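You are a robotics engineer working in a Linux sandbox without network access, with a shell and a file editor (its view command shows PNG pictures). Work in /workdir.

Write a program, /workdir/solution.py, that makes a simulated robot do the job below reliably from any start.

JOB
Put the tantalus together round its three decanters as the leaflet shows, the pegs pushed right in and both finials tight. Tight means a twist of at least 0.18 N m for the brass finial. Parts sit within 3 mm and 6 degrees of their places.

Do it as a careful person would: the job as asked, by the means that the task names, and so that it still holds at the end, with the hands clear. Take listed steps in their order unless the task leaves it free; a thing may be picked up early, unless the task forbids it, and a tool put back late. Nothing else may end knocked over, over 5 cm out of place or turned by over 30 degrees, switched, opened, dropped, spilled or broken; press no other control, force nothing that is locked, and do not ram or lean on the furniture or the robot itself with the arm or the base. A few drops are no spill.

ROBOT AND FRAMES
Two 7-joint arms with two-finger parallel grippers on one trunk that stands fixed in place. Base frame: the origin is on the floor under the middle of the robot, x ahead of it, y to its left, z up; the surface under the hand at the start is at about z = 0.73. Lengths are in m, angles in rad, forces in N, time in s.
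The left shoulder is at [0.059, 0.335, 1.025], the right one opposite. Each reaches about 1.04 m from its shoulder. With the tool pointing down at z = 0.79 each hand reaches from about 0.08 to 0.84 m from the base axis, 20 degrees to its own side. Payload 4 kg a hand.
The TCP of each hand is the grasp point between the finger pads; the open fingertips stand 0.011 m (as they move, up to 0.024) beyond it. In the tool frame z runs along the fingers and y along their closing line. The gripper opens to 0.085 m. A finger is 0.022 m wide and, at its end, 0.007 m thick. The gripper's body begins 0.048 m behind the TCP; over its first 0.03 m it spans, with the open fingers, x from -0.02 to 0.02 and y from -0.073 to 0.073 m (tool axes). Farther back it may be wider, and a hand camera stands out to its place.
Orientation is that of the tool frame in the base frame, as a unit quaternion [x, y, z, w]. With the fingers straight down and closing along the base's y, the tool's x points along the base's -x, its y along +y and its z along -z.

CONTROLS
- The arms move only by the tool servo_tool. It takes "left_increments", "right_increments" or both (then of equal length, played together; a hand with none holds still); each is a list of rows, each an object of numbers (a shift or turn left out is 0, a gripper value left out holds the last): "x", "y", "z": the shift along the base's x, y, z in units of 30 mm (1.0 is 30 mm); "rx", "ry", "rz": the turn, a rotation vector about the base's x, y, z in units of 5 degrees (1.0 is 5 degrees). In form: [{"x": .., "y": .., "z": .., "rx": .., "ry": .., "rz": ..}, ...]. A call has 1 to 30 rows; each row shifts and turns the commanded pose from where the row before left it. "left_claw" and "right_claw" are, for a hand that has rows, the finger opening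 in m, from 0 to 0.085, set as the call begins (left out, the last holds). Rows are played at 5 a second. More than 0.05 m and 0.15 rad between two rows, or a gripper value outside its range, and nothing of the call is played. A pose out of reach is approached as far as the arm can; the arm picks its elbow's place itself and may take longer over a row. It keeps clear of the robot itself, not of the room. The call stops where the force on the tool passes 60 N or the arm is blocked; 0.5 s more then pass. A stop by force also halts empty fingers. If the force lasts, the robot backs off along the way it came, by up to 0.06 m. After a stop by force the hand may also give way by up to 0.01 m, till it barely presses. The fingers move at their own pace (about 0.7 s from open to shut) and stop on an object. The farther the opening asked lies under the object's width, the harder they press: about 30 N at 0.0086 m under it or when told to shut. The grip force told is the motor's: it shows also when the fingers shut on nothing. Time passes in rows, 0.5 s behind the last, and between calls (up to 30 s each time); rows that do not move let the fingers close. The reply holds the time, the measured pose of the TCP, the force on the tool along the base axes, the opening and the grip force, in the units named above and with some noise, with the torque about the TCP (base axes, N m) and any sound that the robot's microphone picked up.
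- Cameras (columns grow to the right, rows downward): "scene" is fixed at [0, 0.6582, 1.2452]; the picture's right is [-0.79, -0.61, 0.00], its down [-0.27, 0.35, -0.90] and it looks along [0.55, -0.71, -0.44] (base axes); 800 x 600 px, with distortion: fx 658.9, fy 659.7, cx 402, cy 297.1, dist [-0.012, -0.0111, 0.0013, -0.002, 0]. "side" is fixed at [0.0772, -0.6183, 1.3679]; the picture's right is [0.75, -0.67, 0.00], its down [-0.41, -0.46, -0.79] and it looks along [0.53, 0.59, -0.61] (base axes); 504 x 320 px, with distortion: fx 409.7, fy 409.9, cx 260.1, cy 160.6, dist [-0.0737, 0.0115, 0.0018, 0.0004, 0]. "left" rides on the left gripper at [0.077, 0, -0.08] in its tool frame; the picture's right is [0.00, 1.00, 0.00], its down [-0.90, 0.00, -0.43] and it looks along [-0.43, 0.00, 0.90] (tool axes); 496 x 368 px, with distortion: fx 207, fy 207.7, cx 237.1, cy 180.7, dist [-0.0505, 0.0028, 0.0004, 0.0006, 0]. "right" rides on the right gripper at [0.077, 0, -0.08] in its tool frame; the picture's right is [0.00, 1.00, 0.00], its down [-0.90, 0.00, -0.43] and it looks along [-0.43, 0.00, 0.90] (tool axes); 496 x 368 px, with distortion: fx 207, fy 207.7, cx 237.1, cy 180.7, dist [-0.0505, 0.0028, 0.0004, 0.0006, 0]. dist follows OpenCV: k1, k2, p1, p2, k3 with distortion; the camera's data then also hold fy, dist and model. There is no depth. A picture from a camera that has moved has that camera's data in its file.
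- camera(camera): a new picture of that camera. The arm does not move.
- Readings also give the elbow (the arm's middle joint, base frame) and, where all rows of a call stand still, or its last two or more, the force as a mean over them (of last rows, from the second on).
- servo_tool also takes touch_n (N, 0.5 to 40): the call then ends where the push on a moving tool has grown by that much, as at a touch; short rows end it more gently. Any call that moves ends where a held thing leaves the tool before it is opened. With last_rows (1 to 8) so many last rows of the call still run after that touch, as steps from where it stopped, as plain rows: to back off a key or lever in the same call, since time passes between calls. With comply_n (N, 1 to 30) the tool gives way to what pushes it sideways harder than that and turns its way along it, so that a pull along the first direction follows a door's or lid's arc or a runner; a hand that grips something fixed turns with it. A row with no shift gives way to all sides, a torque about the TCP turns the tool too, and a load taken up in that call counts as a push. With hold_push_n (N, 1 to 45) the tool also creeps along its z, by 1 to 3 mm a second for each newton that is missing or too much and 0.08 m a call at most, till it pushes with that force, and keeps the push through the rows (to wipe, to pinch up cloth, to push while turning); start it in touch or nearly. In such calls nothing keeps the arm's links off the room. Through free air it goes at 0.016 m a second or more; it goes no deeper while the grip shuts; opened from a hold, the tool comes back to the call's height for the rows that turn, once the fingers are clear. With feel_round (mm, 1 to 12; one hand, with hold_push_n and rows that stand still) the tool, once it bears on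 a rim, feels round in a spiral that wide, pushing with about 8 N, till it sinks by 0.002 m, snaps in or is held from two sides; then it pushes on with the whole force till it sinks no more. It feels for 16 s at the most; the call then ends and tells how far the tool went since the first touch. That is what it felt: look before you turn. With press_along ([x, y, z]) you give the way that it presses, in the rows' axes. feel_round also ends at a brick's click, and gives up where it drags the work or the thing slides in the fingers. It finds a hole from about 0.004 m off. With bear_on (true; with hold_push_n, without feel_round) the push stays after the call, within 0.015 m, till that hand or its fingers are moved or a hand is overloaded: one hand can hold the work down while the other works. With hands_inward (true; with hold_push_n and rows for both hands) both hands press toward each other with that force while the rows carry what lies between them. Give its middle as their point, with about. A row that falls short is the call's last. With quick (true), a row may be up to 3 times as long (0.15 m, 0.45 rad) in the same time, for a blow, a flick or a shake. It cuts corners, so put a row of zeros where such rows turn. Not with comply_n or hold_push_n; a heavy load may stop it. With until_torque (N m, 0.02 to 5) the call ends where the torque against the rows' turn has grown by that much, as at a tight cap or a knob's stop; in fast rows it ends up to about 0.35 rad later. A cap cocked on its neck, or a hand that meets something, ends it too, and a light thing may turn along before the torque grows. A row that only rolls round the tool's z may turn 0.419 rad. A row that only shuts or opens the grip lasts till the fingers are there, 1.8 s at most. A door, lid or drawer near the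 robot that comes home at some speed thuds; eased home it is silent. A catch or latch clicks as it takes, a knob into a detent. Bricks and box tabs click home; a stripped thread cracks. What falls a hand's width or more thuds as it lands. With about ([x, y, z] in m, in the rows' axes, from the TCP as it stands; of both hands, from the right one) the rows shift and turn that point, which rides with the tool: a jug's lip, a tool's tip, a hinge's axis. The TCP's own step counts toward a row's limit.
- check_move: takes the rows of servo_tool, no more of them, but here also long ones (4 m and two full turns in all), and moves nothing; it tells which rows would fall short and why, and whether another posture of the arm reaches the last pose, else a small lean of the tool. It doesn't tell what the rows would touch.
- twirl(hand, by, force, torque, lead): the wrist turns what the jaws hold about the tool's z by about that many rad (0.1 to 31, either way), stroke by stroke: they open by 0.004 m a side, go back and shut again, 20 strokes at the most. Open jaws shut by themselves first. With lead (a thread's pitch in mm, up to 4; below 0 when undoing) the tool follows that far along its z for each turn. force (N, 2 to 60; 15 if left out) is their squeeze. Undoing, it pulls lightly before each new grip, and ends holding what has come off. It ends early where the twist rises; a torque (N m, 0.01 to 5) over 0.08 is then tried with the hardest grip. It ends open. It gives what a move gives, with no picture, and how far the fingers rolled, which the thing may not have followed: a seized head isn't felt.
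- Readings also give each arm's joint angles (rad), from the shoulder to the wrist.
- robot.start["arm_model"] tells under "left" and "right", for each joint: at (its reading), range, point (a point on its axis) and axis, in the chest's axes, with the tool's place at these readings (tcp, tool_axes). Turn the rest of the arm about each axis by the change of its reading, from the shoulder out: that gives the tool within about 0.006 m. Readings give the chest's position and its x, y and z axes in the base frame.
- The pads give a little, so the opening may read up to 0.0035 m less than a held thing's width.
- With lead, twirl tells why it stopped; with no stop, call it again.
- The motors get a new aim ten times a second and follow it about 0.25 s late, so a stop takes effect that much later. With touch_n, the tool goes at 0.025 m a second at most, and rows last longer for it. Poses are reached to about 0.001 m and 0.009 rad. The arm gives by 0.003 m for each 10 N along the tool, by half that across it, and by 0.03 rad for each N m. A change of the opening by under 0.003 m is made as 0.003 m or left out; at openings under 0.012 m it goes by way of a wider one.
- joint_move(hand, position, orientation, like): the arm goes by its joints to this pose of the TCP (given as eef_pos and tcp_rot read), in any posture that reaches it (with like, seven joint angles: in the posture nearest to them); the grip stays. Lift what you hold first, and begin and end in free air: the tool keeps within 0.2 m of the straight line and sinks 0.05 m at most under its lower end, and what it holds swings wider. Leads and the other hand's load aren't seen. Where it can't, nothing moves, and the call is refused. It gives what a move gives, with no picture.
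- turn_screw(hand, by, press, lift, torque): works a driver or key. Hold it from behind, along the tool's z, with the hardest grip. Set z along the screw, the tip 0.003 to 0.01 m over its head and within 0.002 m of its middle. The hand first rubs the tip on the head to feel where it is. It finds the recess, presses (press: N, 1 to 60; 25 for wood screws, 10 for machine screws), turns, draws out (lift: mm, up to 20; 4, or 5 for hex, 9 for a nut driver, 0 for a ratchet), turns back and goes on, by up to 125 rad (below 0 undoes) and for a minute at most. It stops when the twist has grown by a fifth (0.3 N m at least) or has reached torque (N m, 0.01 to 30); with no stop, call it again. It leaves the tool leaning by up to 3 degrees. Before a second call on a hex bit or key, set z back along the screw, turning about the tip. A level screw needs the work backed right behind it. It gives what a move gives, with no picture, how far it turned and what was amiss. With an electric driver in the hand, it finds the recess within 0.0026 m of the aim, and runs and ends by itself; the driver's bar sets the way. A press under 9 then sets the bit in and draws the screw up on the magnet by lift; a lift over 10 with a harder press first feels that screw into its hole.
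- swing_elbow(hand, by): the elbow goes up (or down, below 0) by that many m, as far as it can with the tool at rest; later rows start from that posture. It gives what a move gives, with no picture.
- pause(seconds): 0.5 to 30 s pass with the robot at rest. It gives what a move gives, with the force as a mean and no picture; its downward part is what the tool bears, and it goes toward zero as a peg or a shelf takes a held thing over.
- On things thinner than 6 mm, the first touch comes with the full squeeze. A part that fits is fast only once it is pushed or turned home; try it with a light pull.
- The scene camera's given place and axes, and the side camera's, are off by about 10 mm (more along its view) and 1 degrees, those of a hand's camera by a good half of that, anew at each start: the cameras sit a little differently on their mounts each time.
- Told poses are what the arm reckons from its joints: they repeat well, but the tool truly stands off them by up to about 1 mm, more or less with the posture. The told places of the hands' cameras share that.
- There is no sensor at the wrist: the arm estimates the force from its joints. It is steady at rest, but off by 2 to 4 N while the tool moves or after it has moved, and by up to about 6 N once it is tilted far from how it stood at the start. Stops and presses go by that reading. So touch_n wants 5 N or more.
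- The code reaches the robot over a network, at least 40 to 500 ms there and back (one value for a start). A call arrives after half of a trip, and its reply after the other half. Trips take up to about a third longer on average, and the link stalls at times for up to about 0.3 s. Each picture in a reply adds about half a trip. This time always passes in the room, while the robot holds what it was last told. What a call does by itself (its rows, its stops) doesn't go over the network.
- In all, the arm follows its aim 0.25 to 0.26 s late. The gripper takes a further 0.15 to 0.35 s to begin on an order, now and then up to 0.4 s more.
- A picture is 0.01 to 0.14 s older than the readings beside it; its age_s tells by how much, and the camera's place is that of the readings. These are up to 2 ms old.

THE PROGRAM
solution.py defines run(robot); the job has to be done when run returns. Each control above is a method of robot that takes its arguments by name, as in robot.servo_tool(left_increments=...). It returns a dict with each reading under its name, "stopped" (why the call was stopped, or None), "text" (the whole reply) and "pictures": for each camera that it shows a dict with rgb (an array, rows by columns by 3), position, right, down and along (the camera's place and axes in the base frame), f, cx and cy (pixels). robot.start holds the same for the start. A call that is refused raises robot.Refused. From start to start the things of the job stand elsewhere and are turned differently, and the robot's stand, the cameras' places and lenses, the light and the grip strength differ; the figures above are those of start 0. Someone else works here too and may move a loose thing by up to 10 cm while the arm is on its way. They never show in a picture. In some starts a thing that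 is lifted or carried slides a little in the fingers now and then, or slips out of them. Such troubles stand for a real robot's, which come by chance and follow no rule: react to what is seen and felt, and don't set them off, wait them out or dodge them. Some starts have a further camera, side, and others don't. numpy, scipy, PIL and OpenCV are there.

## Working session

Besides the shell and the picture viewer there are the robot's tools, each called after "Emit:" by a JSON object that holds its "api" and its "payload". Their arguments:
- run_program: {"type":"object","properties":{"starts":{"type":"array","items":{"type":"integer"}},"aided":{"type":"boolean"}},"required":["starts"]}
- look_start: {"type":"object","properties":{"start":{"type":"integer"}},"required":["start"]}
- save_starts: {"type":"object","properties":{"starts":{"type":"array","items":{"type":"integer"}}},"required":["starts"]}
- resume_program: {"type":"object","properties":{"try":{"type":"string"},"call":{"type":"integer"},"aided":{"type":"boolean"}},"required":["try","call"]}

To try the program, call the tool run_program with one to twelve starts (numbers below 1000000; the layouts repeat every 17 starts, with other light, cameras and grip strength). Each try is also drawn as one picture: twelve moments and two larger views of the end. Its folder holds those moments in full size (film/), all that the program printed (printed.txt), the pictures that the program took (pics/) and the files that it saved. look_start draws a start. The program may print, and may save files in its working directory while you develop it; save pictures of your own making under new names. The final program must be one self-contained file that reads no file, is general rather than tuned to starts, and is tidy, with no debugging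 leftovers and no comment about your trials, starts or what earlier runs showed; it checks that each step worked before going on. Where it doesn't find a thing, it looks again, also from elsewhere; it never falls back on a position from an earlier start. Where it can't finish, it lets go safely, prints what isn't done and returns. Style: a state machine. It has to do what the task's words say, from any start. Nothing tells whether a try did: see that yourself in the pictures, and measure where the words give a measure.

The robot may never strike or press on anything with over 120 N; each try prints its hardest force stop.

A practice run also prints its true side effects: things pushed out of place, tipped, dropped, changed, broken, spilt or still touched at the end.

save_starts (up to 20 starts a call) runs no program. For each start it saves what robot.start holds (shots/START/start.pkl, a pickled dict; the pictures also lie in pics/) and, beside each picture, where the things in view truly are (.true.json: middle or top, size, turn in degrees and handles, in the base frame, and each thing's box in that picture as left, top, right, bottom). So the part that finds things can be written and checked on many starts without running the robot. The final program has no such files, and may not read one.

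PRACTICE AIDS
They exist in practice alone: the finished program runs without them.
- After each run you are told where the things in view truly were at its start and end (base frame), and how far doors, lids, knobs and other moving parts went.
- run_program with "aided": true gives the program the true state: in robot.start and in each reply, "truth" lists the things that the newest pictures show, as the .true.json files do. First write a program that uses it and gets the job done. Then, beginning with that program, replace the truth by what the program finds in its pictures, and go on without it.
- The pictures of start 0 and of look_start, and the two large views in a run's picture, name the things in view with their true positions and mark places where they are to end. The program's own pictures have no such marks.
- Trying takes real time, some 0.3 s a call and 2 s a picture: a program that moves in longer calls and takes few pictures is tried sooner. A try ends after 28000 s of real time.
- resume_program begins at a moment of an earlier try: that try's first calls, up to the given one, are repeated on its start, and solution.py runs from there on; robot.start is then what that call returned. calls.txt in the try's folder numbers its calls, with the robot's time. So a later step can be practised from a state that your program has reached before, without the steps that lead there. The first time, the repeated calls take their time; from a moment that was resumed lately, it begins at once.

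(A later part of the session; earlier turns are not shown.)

```bash
cd /workdir && wc -l src/*.py && ls dev runs | head -150
```

```text
   348 src/a_geometry.py
   254 src/b_vision.py
   337 src/c_search.py
   185 src/d_paths.py
   261 src/e_plans.py
   207 src/f_robot.py
   378 src/g_skills.py
   374 src/h_job.py
  2344 total
dev:
base.py
brass.npz
build.py
col.pkl
ctx.sh
drop.py
e1.py
e2.py
e3.py
e4.py
e5.py
e6.py
ed.py
floors.pkl
geo.py
hook.py
ins.py
layouts.pkl
ld.py
m0.pkl
m1.py
m2.py
m3.py
m4.py
maps.py
mock.py
mockall.sh
mont.py
mounts.pkl
pl.py
qs.py
rv.py
slides.py
sol.py
survey1.py
sv.py
svall.sh
t1.py
t10.py
t11.py
t12.py
t13.py
t14.py
t15.py
t16.py
t17.py
t18.py
t19.py
t2.py
t20.py
t21.py
t22.py
t23.py
t24.py
t25.py
t26.py
t27.py
t28.py
t29.py
t3.py
t30.py
t31.py
t32.py
t33.py
t34.py
t35.py
t36.py
t37.py
t38.py
t39.py
t4.py
t40.py
t41.py
t42.py
t43.py
t44.py
t45.py
t46.py
t47.py
t48.py
t49.py
t5.py
t50.py
t51.py
t52.py
t53.py
t54.py
t55.py
t56.py
t57.py
t58.py
t59.py
t6.py
t7.py
t8.py
t9.py
tables.pkl
util.py
why.sh
x1.py
x10.py
x11.py
x12.py
x13.py
x2.py
x3.py
x4.py
x5.py
x6.py
x7.py
x8.py
x9.py
x_plinth.pkl

runs:
002_start0
003_start0
004_start0
005_start0
006_start0
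007_start0
008_start0
009_start0
010_start0
011_start0
012_start0
013_start0
014_start0
015_start0
016_start0
016_start5
017_start1
017_start10
017_start11
017_start12
017_start13
017_start2
017_start3
017_start4
017_start6
017_start7
017_start8
017_start9
018_start14
018_start15
018_start16
018_start9
019_start0
019_start7
```

```bash
cd /workdir && python3 dev/build.py && (bash dev/mockall.sh > /tmp/mockall.txt 2>&1 &) ; cat dev/build.py dev/mockall.sh dev/hook.py; cat src/a_geometry.py
```

```text
import sys,glob
src=''.join(open(f).read() for f in sorted(glob.glob('/workdir/src/*.py')))
if open('/workdir/dev/sol.py').read()!=src: open('/workdir/dev/sol.py','w').write(src)
if len(sys.argv)>1:
    open('/workdir/solution.py','w').write(src+''.join('\n'+open('/workdir/dev/'+f+'.py').read() for f in sys.argv[1:] if f!='final'))
cd /workdir/dev; (OMP_NUM_THREADS=1 python3 mock.py 0 1 2 3 4 5 6 7 8 > /tmp/m1.txt 2>&1 & OMP_NUM_THREADS=1 python3 mock.py 9 10 11 12 13 14 15 16 > /tmp/m2.txt 2>&1; wait; cat /tmp/m1.txt /tmp/m2.txt | grep -v together | cut -c1-260 | head -50)
import pickle, time, traceback, os, resource
np.set_printoptions(suppress=True, precision=1, linewidth=250, legacy='1.25')
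_MD = np.repeat((MM, DEG), 3)
_NAMES = {'plinth': 'tantalus plinth', 'post': 'end post', 'bar': 'locking bar', 'peg': 'brass peg', 'finial': 'brass finial', 'leaflet': 'tantalus leaflet'}
class _Robot:
    def __init__(s, robot):
        s.r = robot; s.start = robot.start; s.Refused = robot.Refused; s.n = 0; s.t = robot.start.get('time', 0); s.truth = []; s.last = None
        s.f = open('log.txt', 'w', buffering=1); s.depth = 0
    def log(s, *a): print(f'{s.n:4d} {s.t:6.0f} ' + ' ' * s.depth, *a, file=s.f)
    def __getattr__(s, name):
        def call(**k):
            s.n += 1
            if name == 'swing_elbow': before = (s.last or s.start)[k['hand'] + '_joint angles']
            try: r = getattr(s.r, name)(**k)
            except s.Refused as e: s.log('REFUSED', name, e); raise
            if 'time' in r: s.t = r['time']
            if name == 'camera': s.truth = r.get('truth') or []
            elif name == 'check_move':
                for key in r:
                    if 'fall short' in key: s.log('  short:', key, str(r[key])[:230])
            else:
                s.last = r
                if r.get('stopped') and 'as much as' not in r['stopped']: s.log('STOPPED', r['stopped'][:150])
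                for key in r:
                    if 'sound' in key or 'hear' in key: s.log('SOUND', r[key])
                if name == 'swing_elbow': s.log('SWING', k['hand'], np.round(before, 2).tolist(), '->', np.round(r[k['hand'] + '_joint angles'], 2).tolist(), 'elbow', np.round(r[k['hand'] + '_elbow'], 3).tolist(), r.get('stopped'))
                if name == 'joint_move': s.log('JOINT_MOVE', r[k['hand'] + '_joint angles'])
                if name == 'twirl': s.log('twirl', k['by'], r.get('fingers rolled'), r.get('strokes'), 'z', r[k['hand'] + '_eef_pos'], 'M', r[k['hand'] + '_moment'], 'F', r[k['hand'] + '_force'], 'w', r[k['hand'] + '_width'])
            return r
        return call
def _err(R, part, pose):
    c = apply(pose, part.shape.middle * (1, 1, 29 / 27.75) if part.shape is BAR else part.shape.middle)[0]
    L = [t for t in R.truth if t['name'] == _NAMES.get(part.name, part.name)]
    if not L: return ''
    t = min(L, key=lambda t: norm(c - t['centre']))
    return f"err {(c - t['centre']) / MM} tilt {np.arccos(np.clip(pose[2, 2], -1, 1)) / DEG:.0f}/{t.get('tilt', 0)}" + (f" yaw {np.arctan2(pose[1, 0], pose[0, 0]) / DEG:.1f}/{t['yaw']}" if not part.shape.round and pose[2, 2] > 0.9 else '')
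def _st(arm): return str((arm.state / _MD).round().astype(int))
def _traced(name, show=lambda *a, **k: '', after=None):
    f = getattr(Job, name)
    def g(self, *a, **k):
        R = self.robot; R.log(name.upper() if name in _STATES else name, show(self, *a, **k)); R.depth += 1
        try:
            r = f(self, *a, **k)
            if after: R.log('->', after(self, r, *a, **k))
            return r
        except Setback as e:
            if name in _STATES: R.log('SETBACK', e)
            raise
        finally: R.depth -= 1
    setattr(Job, name, g)
_STATES = 'survey review seek make_room posts move_plinth pegs decanters stoppers bar finials check recover give_up finish'.split()
for _n in _STATES: _traced(_n, lambda s: f'cpu {time.process_time():.0f}', (lambda s, r: '\n' + '\n'.join(f'      {p.name} {p.sure} ' + (f'{p.centre / MM} ' + _err(s.robot.everything(), p, p.pose) if p.pose is not None else '') for p in s.world.parts)) if _n == 'survey' else None)
_traced('take', lambda s, arm, part, leg: f"{part.name} {arm.hand} {(to_states(arm.hand, leg.take) / _MD).round()} -> {(to_states(arm.hand, leg.leave) / _MD).round()} {'stop' if leg.stop is not None else ''}", lambda s, r, arm, *a: f'w {arm.width / MM:.1f} F {arm.force}')
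_traced('put_down'); _traced('put_anywhere'); _traced('insert'); _traced('feed'); _traced('back_up', after=lambda s, r, stay, *a: f'{_st(stay)} F {stay.force}'); _traced('drive_home'); _traced('tighten'); _traced('press_on_top'); _traced('line_up')
_traced('measure', after=lambda s, r, *a: f'out {r / MM:.1f}')
_traced('lower', lambda s, arm, goal: f'F {arm.force}', lambda s, r, arm, goal: f'{between(goal, arm.pose) / _MD} F {arm.force}')
_traced('push', lambda s, arm, ahead, distance, limit, stay=None: f'{distance / MM:.1f} lim {limit}', lambda s, r, *a: f'gone {r[0] / MM:.1f} {r[1]:.0f}')
_traced('look_round', after=lambda s, r, *a: f'{len(r)} views')
_play = Job.play
def _logged_play(self, paths, claw=None, still=2, **o):
    start = {arm: arm.pose for arm in paths}
    r = _play(self, paths, claw, still, **o)
    if still == 3 and any(paths.values()): self.robot.log('   ', ' | '.join(f'{arm.hand[0]} {between(start[arm], arm.pose)[:3] / MM} F {arm.force}' for arm in paths))
    return r
Job.play = _logged_play
_follow = Job.follow
def _logged_follow(self, arm, path, claw=None):
    t = self.robot.t; _follow(self, arm, path, claw)
    tw = wound(posture(arm.hand, arm.pose)[3], arm.twist)
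    self.robot.log(f'go {arm.hand[0]} {_st(arm)} n{len(path)} {self.robot.t - t:.0f}s twist {arm.twist / DEG:.0f}/{tw / DEG:.0f} bend {posture(arm.hand, arm.pose)[2]:.2f} q {self.robot.last[arm.hand + "_joint angles"]}' + (f' OFF {(arm.state - path[-1]) / _MD}' if stride(arm.state - path[-1]) > 4 * MM else ''))
Job.follow = _logged_follow
_look = Job.look
def _logged_look(self, arm):
    v = _look(self, arm); R = self.robot; v.meta = (R.n, arm.hand, v.told, v.tool, arm.width); v.truth = R.truth
    for t in R.truth:
        R.all = [u for u in R.all if u['name'] != t['name'] or norm(np.subtract(u['centre'], t['centre'])) > 0.01] + [t]
    return v
Job.look = _logged_look
def _everything(R):
    class E: truth = R.all
    return E
_Robot.everything = _everything; _Robot.all = []
def _record(kind, part, prior, pose, quality, views, world, extra=None):
    J = _JOB[0]
    pickle.dump(dict(n=J.robot.n, kind=kind, part=world.parts.index(part), prior=prior, pose=pose, quality=quality, views=[v.meta for v in views], mounts={h: a.mount.copy() for h, a in J.arms.items()}, lights=dict(J.lights), world=[(p.pose, p.sure) for p in world.parts], extra=extra, truth=views[-1].truth if views else None), _FITS); _FITS.flush()
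_follow_up = World.follow_up
def _logged_follow_up(self, part, views, near=LEVEL, far=LEVEL):
    pose, q = _follow_up(self, part, views, near, far); R = _JOB[0].robot
    held = [a for a in _JOB[0].arms.values() if a.load is part]
    _record('follow', part, part.pose, pose, q, views, self, (near, far))
    R.log(f"fit {part.name}{' held' if held else ''} q {q:.2f} x{len(views)} d {between(part.pose @ shift(part.shape.middle), pose @ shift(part.shape.middle)) / _MD}", _err(R, part, pose))
    return pose, q
World.follow_up = _logged_follow_up
_follow_load = World.follow_load
def _logged_follow_load(self, part, view, taken_at):
    pose = _follow_load(self, part, view, taken_at); R = _JOB[0].robot
    _record('load', part, part.pose, pose, 1, [view], self, taken_at)
    R.log(f"fit {part.name} held q 1.00 x1 d {between(part.pose @ shift(part.shape.middle), pose @ shift(part.shape.middle)) / _MD}", _err(R, part, pose))
    return pose
World.follow_load = _logged_follow_load
_find_upright = World.find_upright
def _logged_find_upright(self, part, prior, views):
    old = part.pose; _find_upright(self, part, prior, views); R = _JOB[0].robot; pose = part.pose
    _record('upright', part, prior, pose, float(pose is not old), views, self, (None, None))
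    R.log(f"host {part.name} {'ok' if pose is not old else 'UNSEEN'} x{len(views)} d {between(prior, pose) / _MD}", _err(R, part, pose))
World.find_upright = _logged_find_upright
_JOB = []
def run(robot):
    global _FITS
    _FITS = open('fits.pkl', 'wb')
    job = Job(_Robot(robot)); _JOB.append(job)
    try: job.run()
    except Exception:
        job.robot.log(traceback.format_exc()); print(traceback.format_exc()[-600:])
    print(f'time {job.robot.t:.0f} calls {job.robot.n} cpu {time.process_time():.0f} mem {resource.getrusage(0).ru_maxrss // 1024}')
"""Put the tantalus together round its three decanters.

The hand cameras find the parts by their colours and shapes, a planner picks grips and
clear paths, and a state machine works through the steps of the leaflet.
"""
import copy
import functools
import itertools
from collections import Counter, namedtuple

import cv2
import numpy as np
from scipy.linalg import block_diag
from scipy.spatial.transform import Rotation

MM, DEG = 0.001, np.pi / 180
TABLE = 0.73
X, Y, Z = np.eye(3)
HANDS = ("left", "right")
OUTWARD = {"left": 1, "right": -1}


class Setback(Exception):
    """A step did not go as it should; the message tells how."""


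class Blocked(Setback):
    """An arm did not get on."""


# ---------------------------------------------------------------- frames

def turn(vector):
    """The 4x4 rotation, or stack of them, for a rotation vector."""
    vector = np.asarray(vector, float)
    T = np.tile(np.eye(4), vector.shape[:-1] + (1, 1))
    T.reshape(-1, 4, 4)[:, :3, :3] = Rotation.from_rotvec(vector.reshape(-1, 3)).as_matrix()
    return T


def shift(vector):
    """The 4x4 translation, or stack of them, for a vector."""
    vector = np.asarray(vector, float)
    T = np.tile(np.eye(4), vector.shape[:-1] + (1, 1))
    T[..., :3, 3] = vector
    return T


def moved(T, motion):
    """A pose shifted by motion[:3] and turned by motion[3:] about its own origin."""
    result = turn(motion[3:]) @ T
    result[:3, 3] = T[:3, 3] + motion[:3]
    return result


def between(A, B):
    """The shift and the turn that lead from pose A to pose B."""
    return np.r_[B[:3, 3] - A[:3, 3], Rotation.from_matrix(B[:3, :3] @ A[:3, :3].T).as_rotvec()]


def apply(T, points):
    """Points carried by a pose, or by each pose of a stack."""
    return points @ np.swapaxes(T[..., :3, :3], -1, -2) + T[..., None, :3, 3]


def unit(vector):
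    return vector / (np.linalg.norm(vector, axis=-1, keepdims=True) + 1e-12)


def grid(*axes):
    return np.stack(np.meshgrid(*axes, indexing="ij"), -1).reshape(-1, len(axes))


inv, norm = np.linalg.inv, np.linalg.norm
UPRIGHT, DOWN = np.eye(4), turn(Y * np.pi)


# ---------------------------------------------------------------- shapes
# An edge sample is a point, its tangent and the normals of the two faces that meet there.
# A solid is a box (centre, half sizes) whose upright corners are rounded by a radius.

def line(a, b, face, other, pitch=6 * MM):
    count = int(np.clip(norm(b - a) / pitch, 2, 24))
    along = np.linspace(0, 1, 2 * count + 1)[1::2, None]
    return np.c_[a + along * (b - a), np.tile(np.r_[unit(b - a), face, other], (count, 1))]


def block_edges(centre, half):
    edges = []
    for i, a, b in itertools.product(range(3), (1, -1), (1, -1)):
        along, one, two = np.roll(np.eye(3), -i, 0) * [[0.92], [a], [b]]
        middle = centre + half * (one + two)
        edges.append(line(middle - half * along, middle + half * along, one, two))
    return np.vstack(edges)


def rounded(edges, radii, eye):
    """Edge samples moved to where they show to an eye once the edges are rounded."""
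    out = edges[:, 6:9] + edges[:, 9:12]
    axes = edges[:, :3] - radii * out
    grazing = unit(np.cross(edges[:, 3:6], eye - axes))
    side = (grazing * out).sum(1, keepdims=True)
    normals = np.where(abs(side) > 1, grazing * np.sign(side), unit(out))
    return np.c_[axes + radii * normals, edges[:, 3:]]


def window(centre, u, v):
    """The rim of a rectangle of half sides u and v in a face whose normal is u x v."""
    centre, u, v = (np.array(a, float) * MM for a in (centre, u, v))
    face = unit(np.cross(u, v))
    return np.vstack([line(centre + a - 0.85 * b, centre + a + 0.85 * b, face, face)
                      for a, b in ((u, v), (-u, v), (v, u), (-v, u))])


def ring(centre, radius, face=Z):
    """A level circle that shows from the side of the given face."""
    angles = np.linspace(0, 2 * np.pi, int(np.clip(radius * 1.2, 10, 24)), endpoint=False)
    out = np.c_[np.cos(angles), np.sin(angles), 0 * angles]
    faces = np.tile(face, (len(out), 2))
    return np.c_[(np.array(centre) + radius * out) * MM, np.cross(Z, out), faces]


def carried(T, edges):
    turned = edges.reshape(-1, 4, 3) @ T[:3, :3].T
    turned[:, 0] += T[:3, 3]
    return turned.reshape(-1, 12)


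def hoops(T, heights, radii, count):
    """Points on circles round the z axis of a pose."""
    angles = np.linspace(0, 2 * np.pi, count, endpoint=False)
    return apply(T, np.vstack([np.c_[r * np.cos(angles), r * np.sin(angles), z + 0 * angles]
                               for z, r in zip(heights, radii)]))


def outline(clouds, eye):
    """The common outline, as seen from eye, of convex bodies that are given by their points."""
    ahead = unit(np.vstack(clouds).mean(0) - eye)
    across = unit(np.cross(ahead, (0.36, 0.48, 0.8)))
    sheet = np.c_[across, np.cross(ahead, across)]
    pieces, walls = [], []
    for points in clouds:
        flat = (points - eye) @ sheet / ((points - eye) @ ahead)[:, None]
        hull = cv2.convexHull((flat * 1000).astype(np.float32), returnPoints=False)[:, 0]
        corners, middle = points[np.r_[hull, hull[0]]], points.mean(0)
        steps = np.diff(corners, axis=0)
        out = unit(np.cross(steps, corners[1:] - eye))
        out *= np.sign(out @ (eye - middle))[:, None]
        seen = np.r_[0, np.cumsum(norm(np.diff(unit(corners - eye), axis=0), axis=1))]
        count = int(np.clip(seen[-1] * norm(middle - eye) / (3 * MM), 20, 60))
        at = np.linspace(0, seen[-1], count, endpoint=False)
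        k = np.searchsorted(seen, at, "right") - 1
        P = corners[k] + steps[k] * ((at - seen[k]) / (seen[k + 1] - seen[k]))[:, None]
        back = unit(eye - P)
        pieces.append(np.c_[P, np.cross(back, out[k]), unit(out[k] + back), unit(out[k] - back)])
        walls.append(out)
    for i, j in itertools.permutations(range(len(clouds)), 2):
        pieces[i] = pieces[i][((pieces[i][:, :3] - eye) @ walls[j].T).max(1) > 0.3 * MM]
    return np.vstack(pieces)


def solid_distance(points, solids):
    """Signed distances from points (..., 3) to solids (n, 7) in the same frame."""
    q = np.abs(points[..., None, :] - solids[:, :3]) - solids[:, 3:6]
    qx, qy = q[..., 0] + solids[:, 6], q[..., 1] + solids[:, 6]
    side = (np.hypot(np.maximum(qx, 0), np.maximum(qy, 0))
            + np.minimum(np.maximum(qx, qy), 0) - solids[:, 6])
    end = q[..., 2]
    return np.hypot(np.maximum(side, 0), np.maximum(end, 0)) + np.minimum(np.maximum(side, end), 0)


class Shape:
    """A part's form in mm: blocks (centre, size), convex turned pieces and marks on faces.

    holes (x, y, radius, height of the floor) are sunk into the first block, and the edges
    of the last are rounded by fillet. rests lists how the part can lie on a level top,
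    as turns from upright: first the usual way, then one that will do for a stop.
    """

    def __init__(self, blocks=(), turned=(), marks=(), holes=(), fillet=0, rests=((0, 0, 0),)):
        self.round, self.holes = not blocks, np.reshape(holes, (-1, 4)) * MM
        marks = [*marks, *(ring((x, y, blocks[0][1][2]), radius) for x, y, radius, _ in holes)]
        self.blocks = [(np.array(c) * MM, np.array(size) * MM / 2) for c, size in blocks]
        self.turned = [(T, np.array(profile) * MM) for T, profile in turned]
        self.clouds = [hoops(T, *profile.T, 48) for T, profile in self.turned]
        edges = [np.zeros((0, 12)), *marks, *(block_edges(*block) for block in self.blocks)]
        self.fixed_edges = np.vstack(edges)
        self.fillets = np.zeros((len(self.fixed_edges), 1))
        self.fillets[-len(edges[-1]):] = fillet * MM
        solids = [np.r_[centre, half, 0] for centre, half in self.blocks]
        for T, profile in self.turned:
            for (z0, r0), (z1, r1) in zip(profile, profile[1:]):
                slices = max(1, round(abs(r1 - r0) / (4 * MM)))
                for at in (np.arange(slices) + 0.5) / slices:
                    r = r0 + at * (r1 - r0)
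                    half = np.abs(T[:3, :3] @ (r, r, (z1 - z0) / slices / 2))
                    centre = T[:3, 3] + T[:3, 2] * (z0 + at * (z1 - z0))
                    solids.append(np.r_[centre, half, r * round(abs(T[2, 2]))])
        self.solids = np.array(solids)
        self.low = (self.solids[:, :3] - self.solids[:, 3:6]).min(0)
        self.high = (self.solids[:, :3] + self.solids[:, 3:6]).max(0)
        self.middle, self.half = (self.low + self.high) / 2, (self.high - self.low) / 2
        self.skin = self.skin_points()
        self.spins = turn(np.outer(np.arange(0, 360, 15 if self.round else 180) * DEG, Z))
        self.rests = [turn(np.array(vector) * DEG) for vector in rests]
        for T in self.rests:
            T[:3, 3] = -T[:3, :3] @ self.middle
            T[2, 3] -= apply(T, self.skin)[:, 2].min()

    def skin_points(self):
        points = [block_edges(*block)[::2, :3] for block in self.blocks]
        points += [centre + half * grid(*[(-1, 1)] * 3) for centre, half in self.blocks]
        for T, profile in self.turned:
            heights = np.union1d(profile[:, 0], np.arange(*profile[[0, -1], 0], 20 * MM))
            points.append(hoops(T, heights, np.interp(heights, *profile.T), 8))
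        return np.vstack(points)

    def distance(self, points):
        gap = solid_distance(points, self.solids).min(-1)
        for x, y, radius, floor in self.holes:
            inside = radius - np.hypot(points[..., 0] - x, points[..., 1] - y)
            gap = np.maximum(gap, np.minimum(inside, points[..., 2] - floor))
        return gap

    @functools.cache
    def probes(self, colour):
        """Points that show the part's colour, and points close by that should not."""
        points = np.random.default_rng(0).uniform(self.low - 0.015, self.high + 0.015, (20000, 3))
        gap = self.distance(points)
        for x, y, radius, _ in self.holes:
            gap[norm(points[:, :2] - (x, y), axis=1) < radius] = 9 * MM
        inside = points[gap < -min(3 * MM, self.half.min() / 4)]
        around = points[abs(gap - 9 * MM) < 4 * MM]
        if colour == "seam":
            inside = self.fixed_edges[self.fixed_edges[:, 2] > self.high[2] - MM, :3]
            around = np.vstack([inside * (0.6, 0.3, 1), inside * (1.5, 1.25, 1)])
        if colour == "paper":
            inside = grid([0], np.linspace(-0.2, 0.2, 41), (0.008, 0.018, 0.04))
            around = np.vstack([inside[::3] - (0.012, 0, 0.012), grid([0], (-0.22, 0.22), [0.01] * 10)])
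        return inside[:160], around[:200]

    def like(self, pose, model):
        """A pose spun about the part's axis, as far as that changes nothing, to be like another."""
        R = pose[:3, :3].T @ model[:3, :3]
        angle = np.arctan2(R[1, 0] - R[0, 1], R[0, 0] + R[1, 1])
        return pose @ turn(Z * (angle if self.round else np.pi * round(angle / np.pi)))

    def spheres(self, frame=UPRIGHT):
        """The skin as spheres of no size, in a frame that is given in the part's own."""
        return np.c_[apply(inv(frame), self.skin), np.zeros(len(self.skin))]

    def edges(self, eye):
        """The edge samples for an eye at the given place in the part's frame."""
        edges = rounded(self.fixed_edges, self.fillets, eye)
        return np.vstack([edges, outline(self.clouds, eye)]) if self.clouds else edges


PLINTH_TOP, PLINTH_FRONT, POCKET_FLOOR, POCKET_PITCH = 34 * MM, 47.5 * MM, 20 * MM, 72 * MM
POST_SPAN, PEG_HEIGHT, PEG_HEAD, PEG_LENGTH = 128 * MM, 19.5 * MM, 16 * MM, 88 * MM
TENON, POST_TOP, STUD_TOP, BAR_THICK = 27 * MM, 186 * MM, 211 * MM, 13.5 * MM
NECK_TOP, PLUG = 134 * MM, 17 * MM

PLINTH = Shape(
    blocks=[((0, 0, 16.85), (303.6, 94.7, 33.7))],
    holes=[(x, 0, 30.5, 20) for x in (-72, 0, 72)],
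    marks=[*(window((x, 0, 33.7), (9.9, 0, 0), (0, 18.9, 0)) for x in (-128, 128)),
           *(window((x, -47.4, 19.5), (3.9, 0, 0), (0, 0, 3.9)) for x in (-128, 128)),
           window((0, -47.4, 17.5), (45, 0, 0), (0, 0, 8))])
POST = Shape(
    blocks=[((0, 0, 13.7), (17.6, 36.2, 26.6)), ((0, 0, 106.5), (26, 46, 159))],
    turned=[(UPRIGHT, [(186, 2.9), (210.5, 2.9)])],
    marks=[window((0, y, 12.5), (3.9, 0, 0), (0, 0, -3.9 * np.sign(y))) for y in (-18, 18)],
    fillet=2.8, rests=[(90, 0, 0), (0, 90, 0)])
BAR = Shape(
    blocks=[((0, 0, 6.75), (292, 37.5, 13.5))],
    turned=[(shift(Z * 49.7 * MM) @ turn(Y * np.pi / 2), [(-34, 5.8), (34, 5.8)]),
            *((shift(X * x * MM), [(13.5, 5.8), (40, 5.8)]) for x in (-45, 45))],
    holes=[(x, 0, 4, -4) for x in (-128, 128)],
    rests=[(0, 0, 0), (90, 0, 0), (109, 0, 0)])
PEG = Shape(
    turned=[(UPRIGHT, [(0, 6.4), (1.2, 7.6), (14.8, 7.6)]),
            (UPRIGHT, [(14.8, 3.45), (84, 3.45), (87.7, 2)])],
    rests=[(0, 93.6, 0)])
DECANTER = Shape(
    turned=[(UPRIGHT, [(0, 28), (3, 28.8), (83, 28.8), (107, 14.4)]),
            (UPRIGHT, [(107, 14.4), (134, 14.4)])],
    marks=[ring((0, 0, 134), 10.5)],
    rests=[(0, 0, 0), (0, 90, 0)])
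STOPPER = Shape(
    turned=[(UPRIGHT, [(0, 7.8), (18, 9.1)]), (UPRIGHT, [(18, 12.5), (21, 12.5)]),
            (UPRIGHT, [(22, 5), (32, 14.5), (43.5, 14.5), (52, 7.8)])],
    rests=[(0, 0, 0), (0, 80, 0), (0, 115, 0), (0, 180, 0)])
FINIAL = Shape(
    turned=[(UPRIGHT, [(0, 7), (6.2, 7)]), (UPRIGHT, [(6.2, 13), (16.4, 13), (19, 10.7)]),
            (UPRIGHT, [(19, 8), (26, 3)])],
    marks=[ring((0, 0, 19), 8)],
    rests=[(0, 0, 0), (0, 90, 0), (0, 139, 0), (0, 180, 0)])
PEG_REST = Shape(blocks=[((0, 0, 8.9), (59.4, 99.4, 17.8))],
                 marks=[window((0, y, 17.8), (29.7, 0, 0), (0, 3.5, 0)) for y in (-28, 28)])
RACK = Shape(blocks=[((0, 0, 12.8), (49.5, 169.5, 25.6))],
             holes=[(0, y, 10, 15) for y in (-55, 0, 55)])
LEAFLET = Shape(blocks=[((0, 0, 163), (4, 420, 326))], rests=[(0, 36, 0)])
LAMPS = Shape(blocks=[((520, -870, 470), (330, 360, 340))])
HAND = Shape(
    blocks=[((0, 0, -8), (24, 70, 64)), ((0, 0, -65), (44, 146, 70)), ((70, 0, -125), (60, 90, 90))],
    turned=[(UPRIGHT, [(-360, 50), (-90, 50)])])


class Part:
    """A thing on the table: its pose is in the base frame, None as long as it is not found.

    dropped_in lists the poses that it takes if it falls into the slot that it is bound for.
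    """

    def __init__(self, name, shape, colour=None, pose=None):
        self.name, self.shape, self.colour, self.pose = name, shape, colour, pose
        self.sure, self.slot = False, None
        self.tried, self.snags, self.dropped_in = Counter(), 0, []

    @property
    def centre(self):
        return apply(self.pose, self.shape.middle)[0]


def tip_reach(width):
    """How far the fingertips stand beyond the TCP: they swing forward as the jaws shut."""
    return min(np.sqrt(0.05715 ** 2 - (width / 2 - 0.0049) ** 2) - 0.032, 0.0243)


@functools.lru_cache(64)
def hand_spheres(width):
    """The hand at an opening as spheres (x, y, z, radius) in the tool frame."""
    w, tip = width / MM / 2, tip_reach(width) / MM
    elbow = -63 - 24 * width / 0.085
    finger = [(x, w + 3.6, tip - s, 3.8) for x in (-7.2, 0, 7.2) for s in (3.8, 11, 19, 27, 34)]
    finger += [(x, w + y, tip - s, r) for x in (-6, 6)
               for y, s, r in ((7.5, 24, 5), (10, 33, 7), (15, 42, 8), (24, 51, 9))]
    for at in (0.25, 0.5, 0.75, 1):
        finger += [(x, (w + 25) * (1 - at) + 60 * at, (tip - 51) * (1 - at) + elbow * at, 12)
                   for x in (-5, 5)]
    for at in (0.05, 0.35, 0.65):
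        finger += [(x, (w + 8) * (1 - at) + 13 * at, (tip - 45) * (1 - at) - 77 * at, 7)
                   for x in (-13, 13)]
    side = finger + [(14, 13, -57, 8), (-14, 13, -57, 8), (0, 18, -69, 21), (0, 42, -82, 21),
                     (82, 9, -95, 19), (-41, 9, -94, 17), (-41, 9, -108, 17), (58, 28, -149, 20)]
    body = [(0, 0, -z, 42) for z in (118, 145, 175, 205)] + [(0, 0, -z, 52) for z in (255, 310)]
    body += [(52, 0, -112, 12), (60, 0, -149, 20)]
    return np.array(side + [(x, -y, z, r) for x, y, z, r in side] + body) * MM
```

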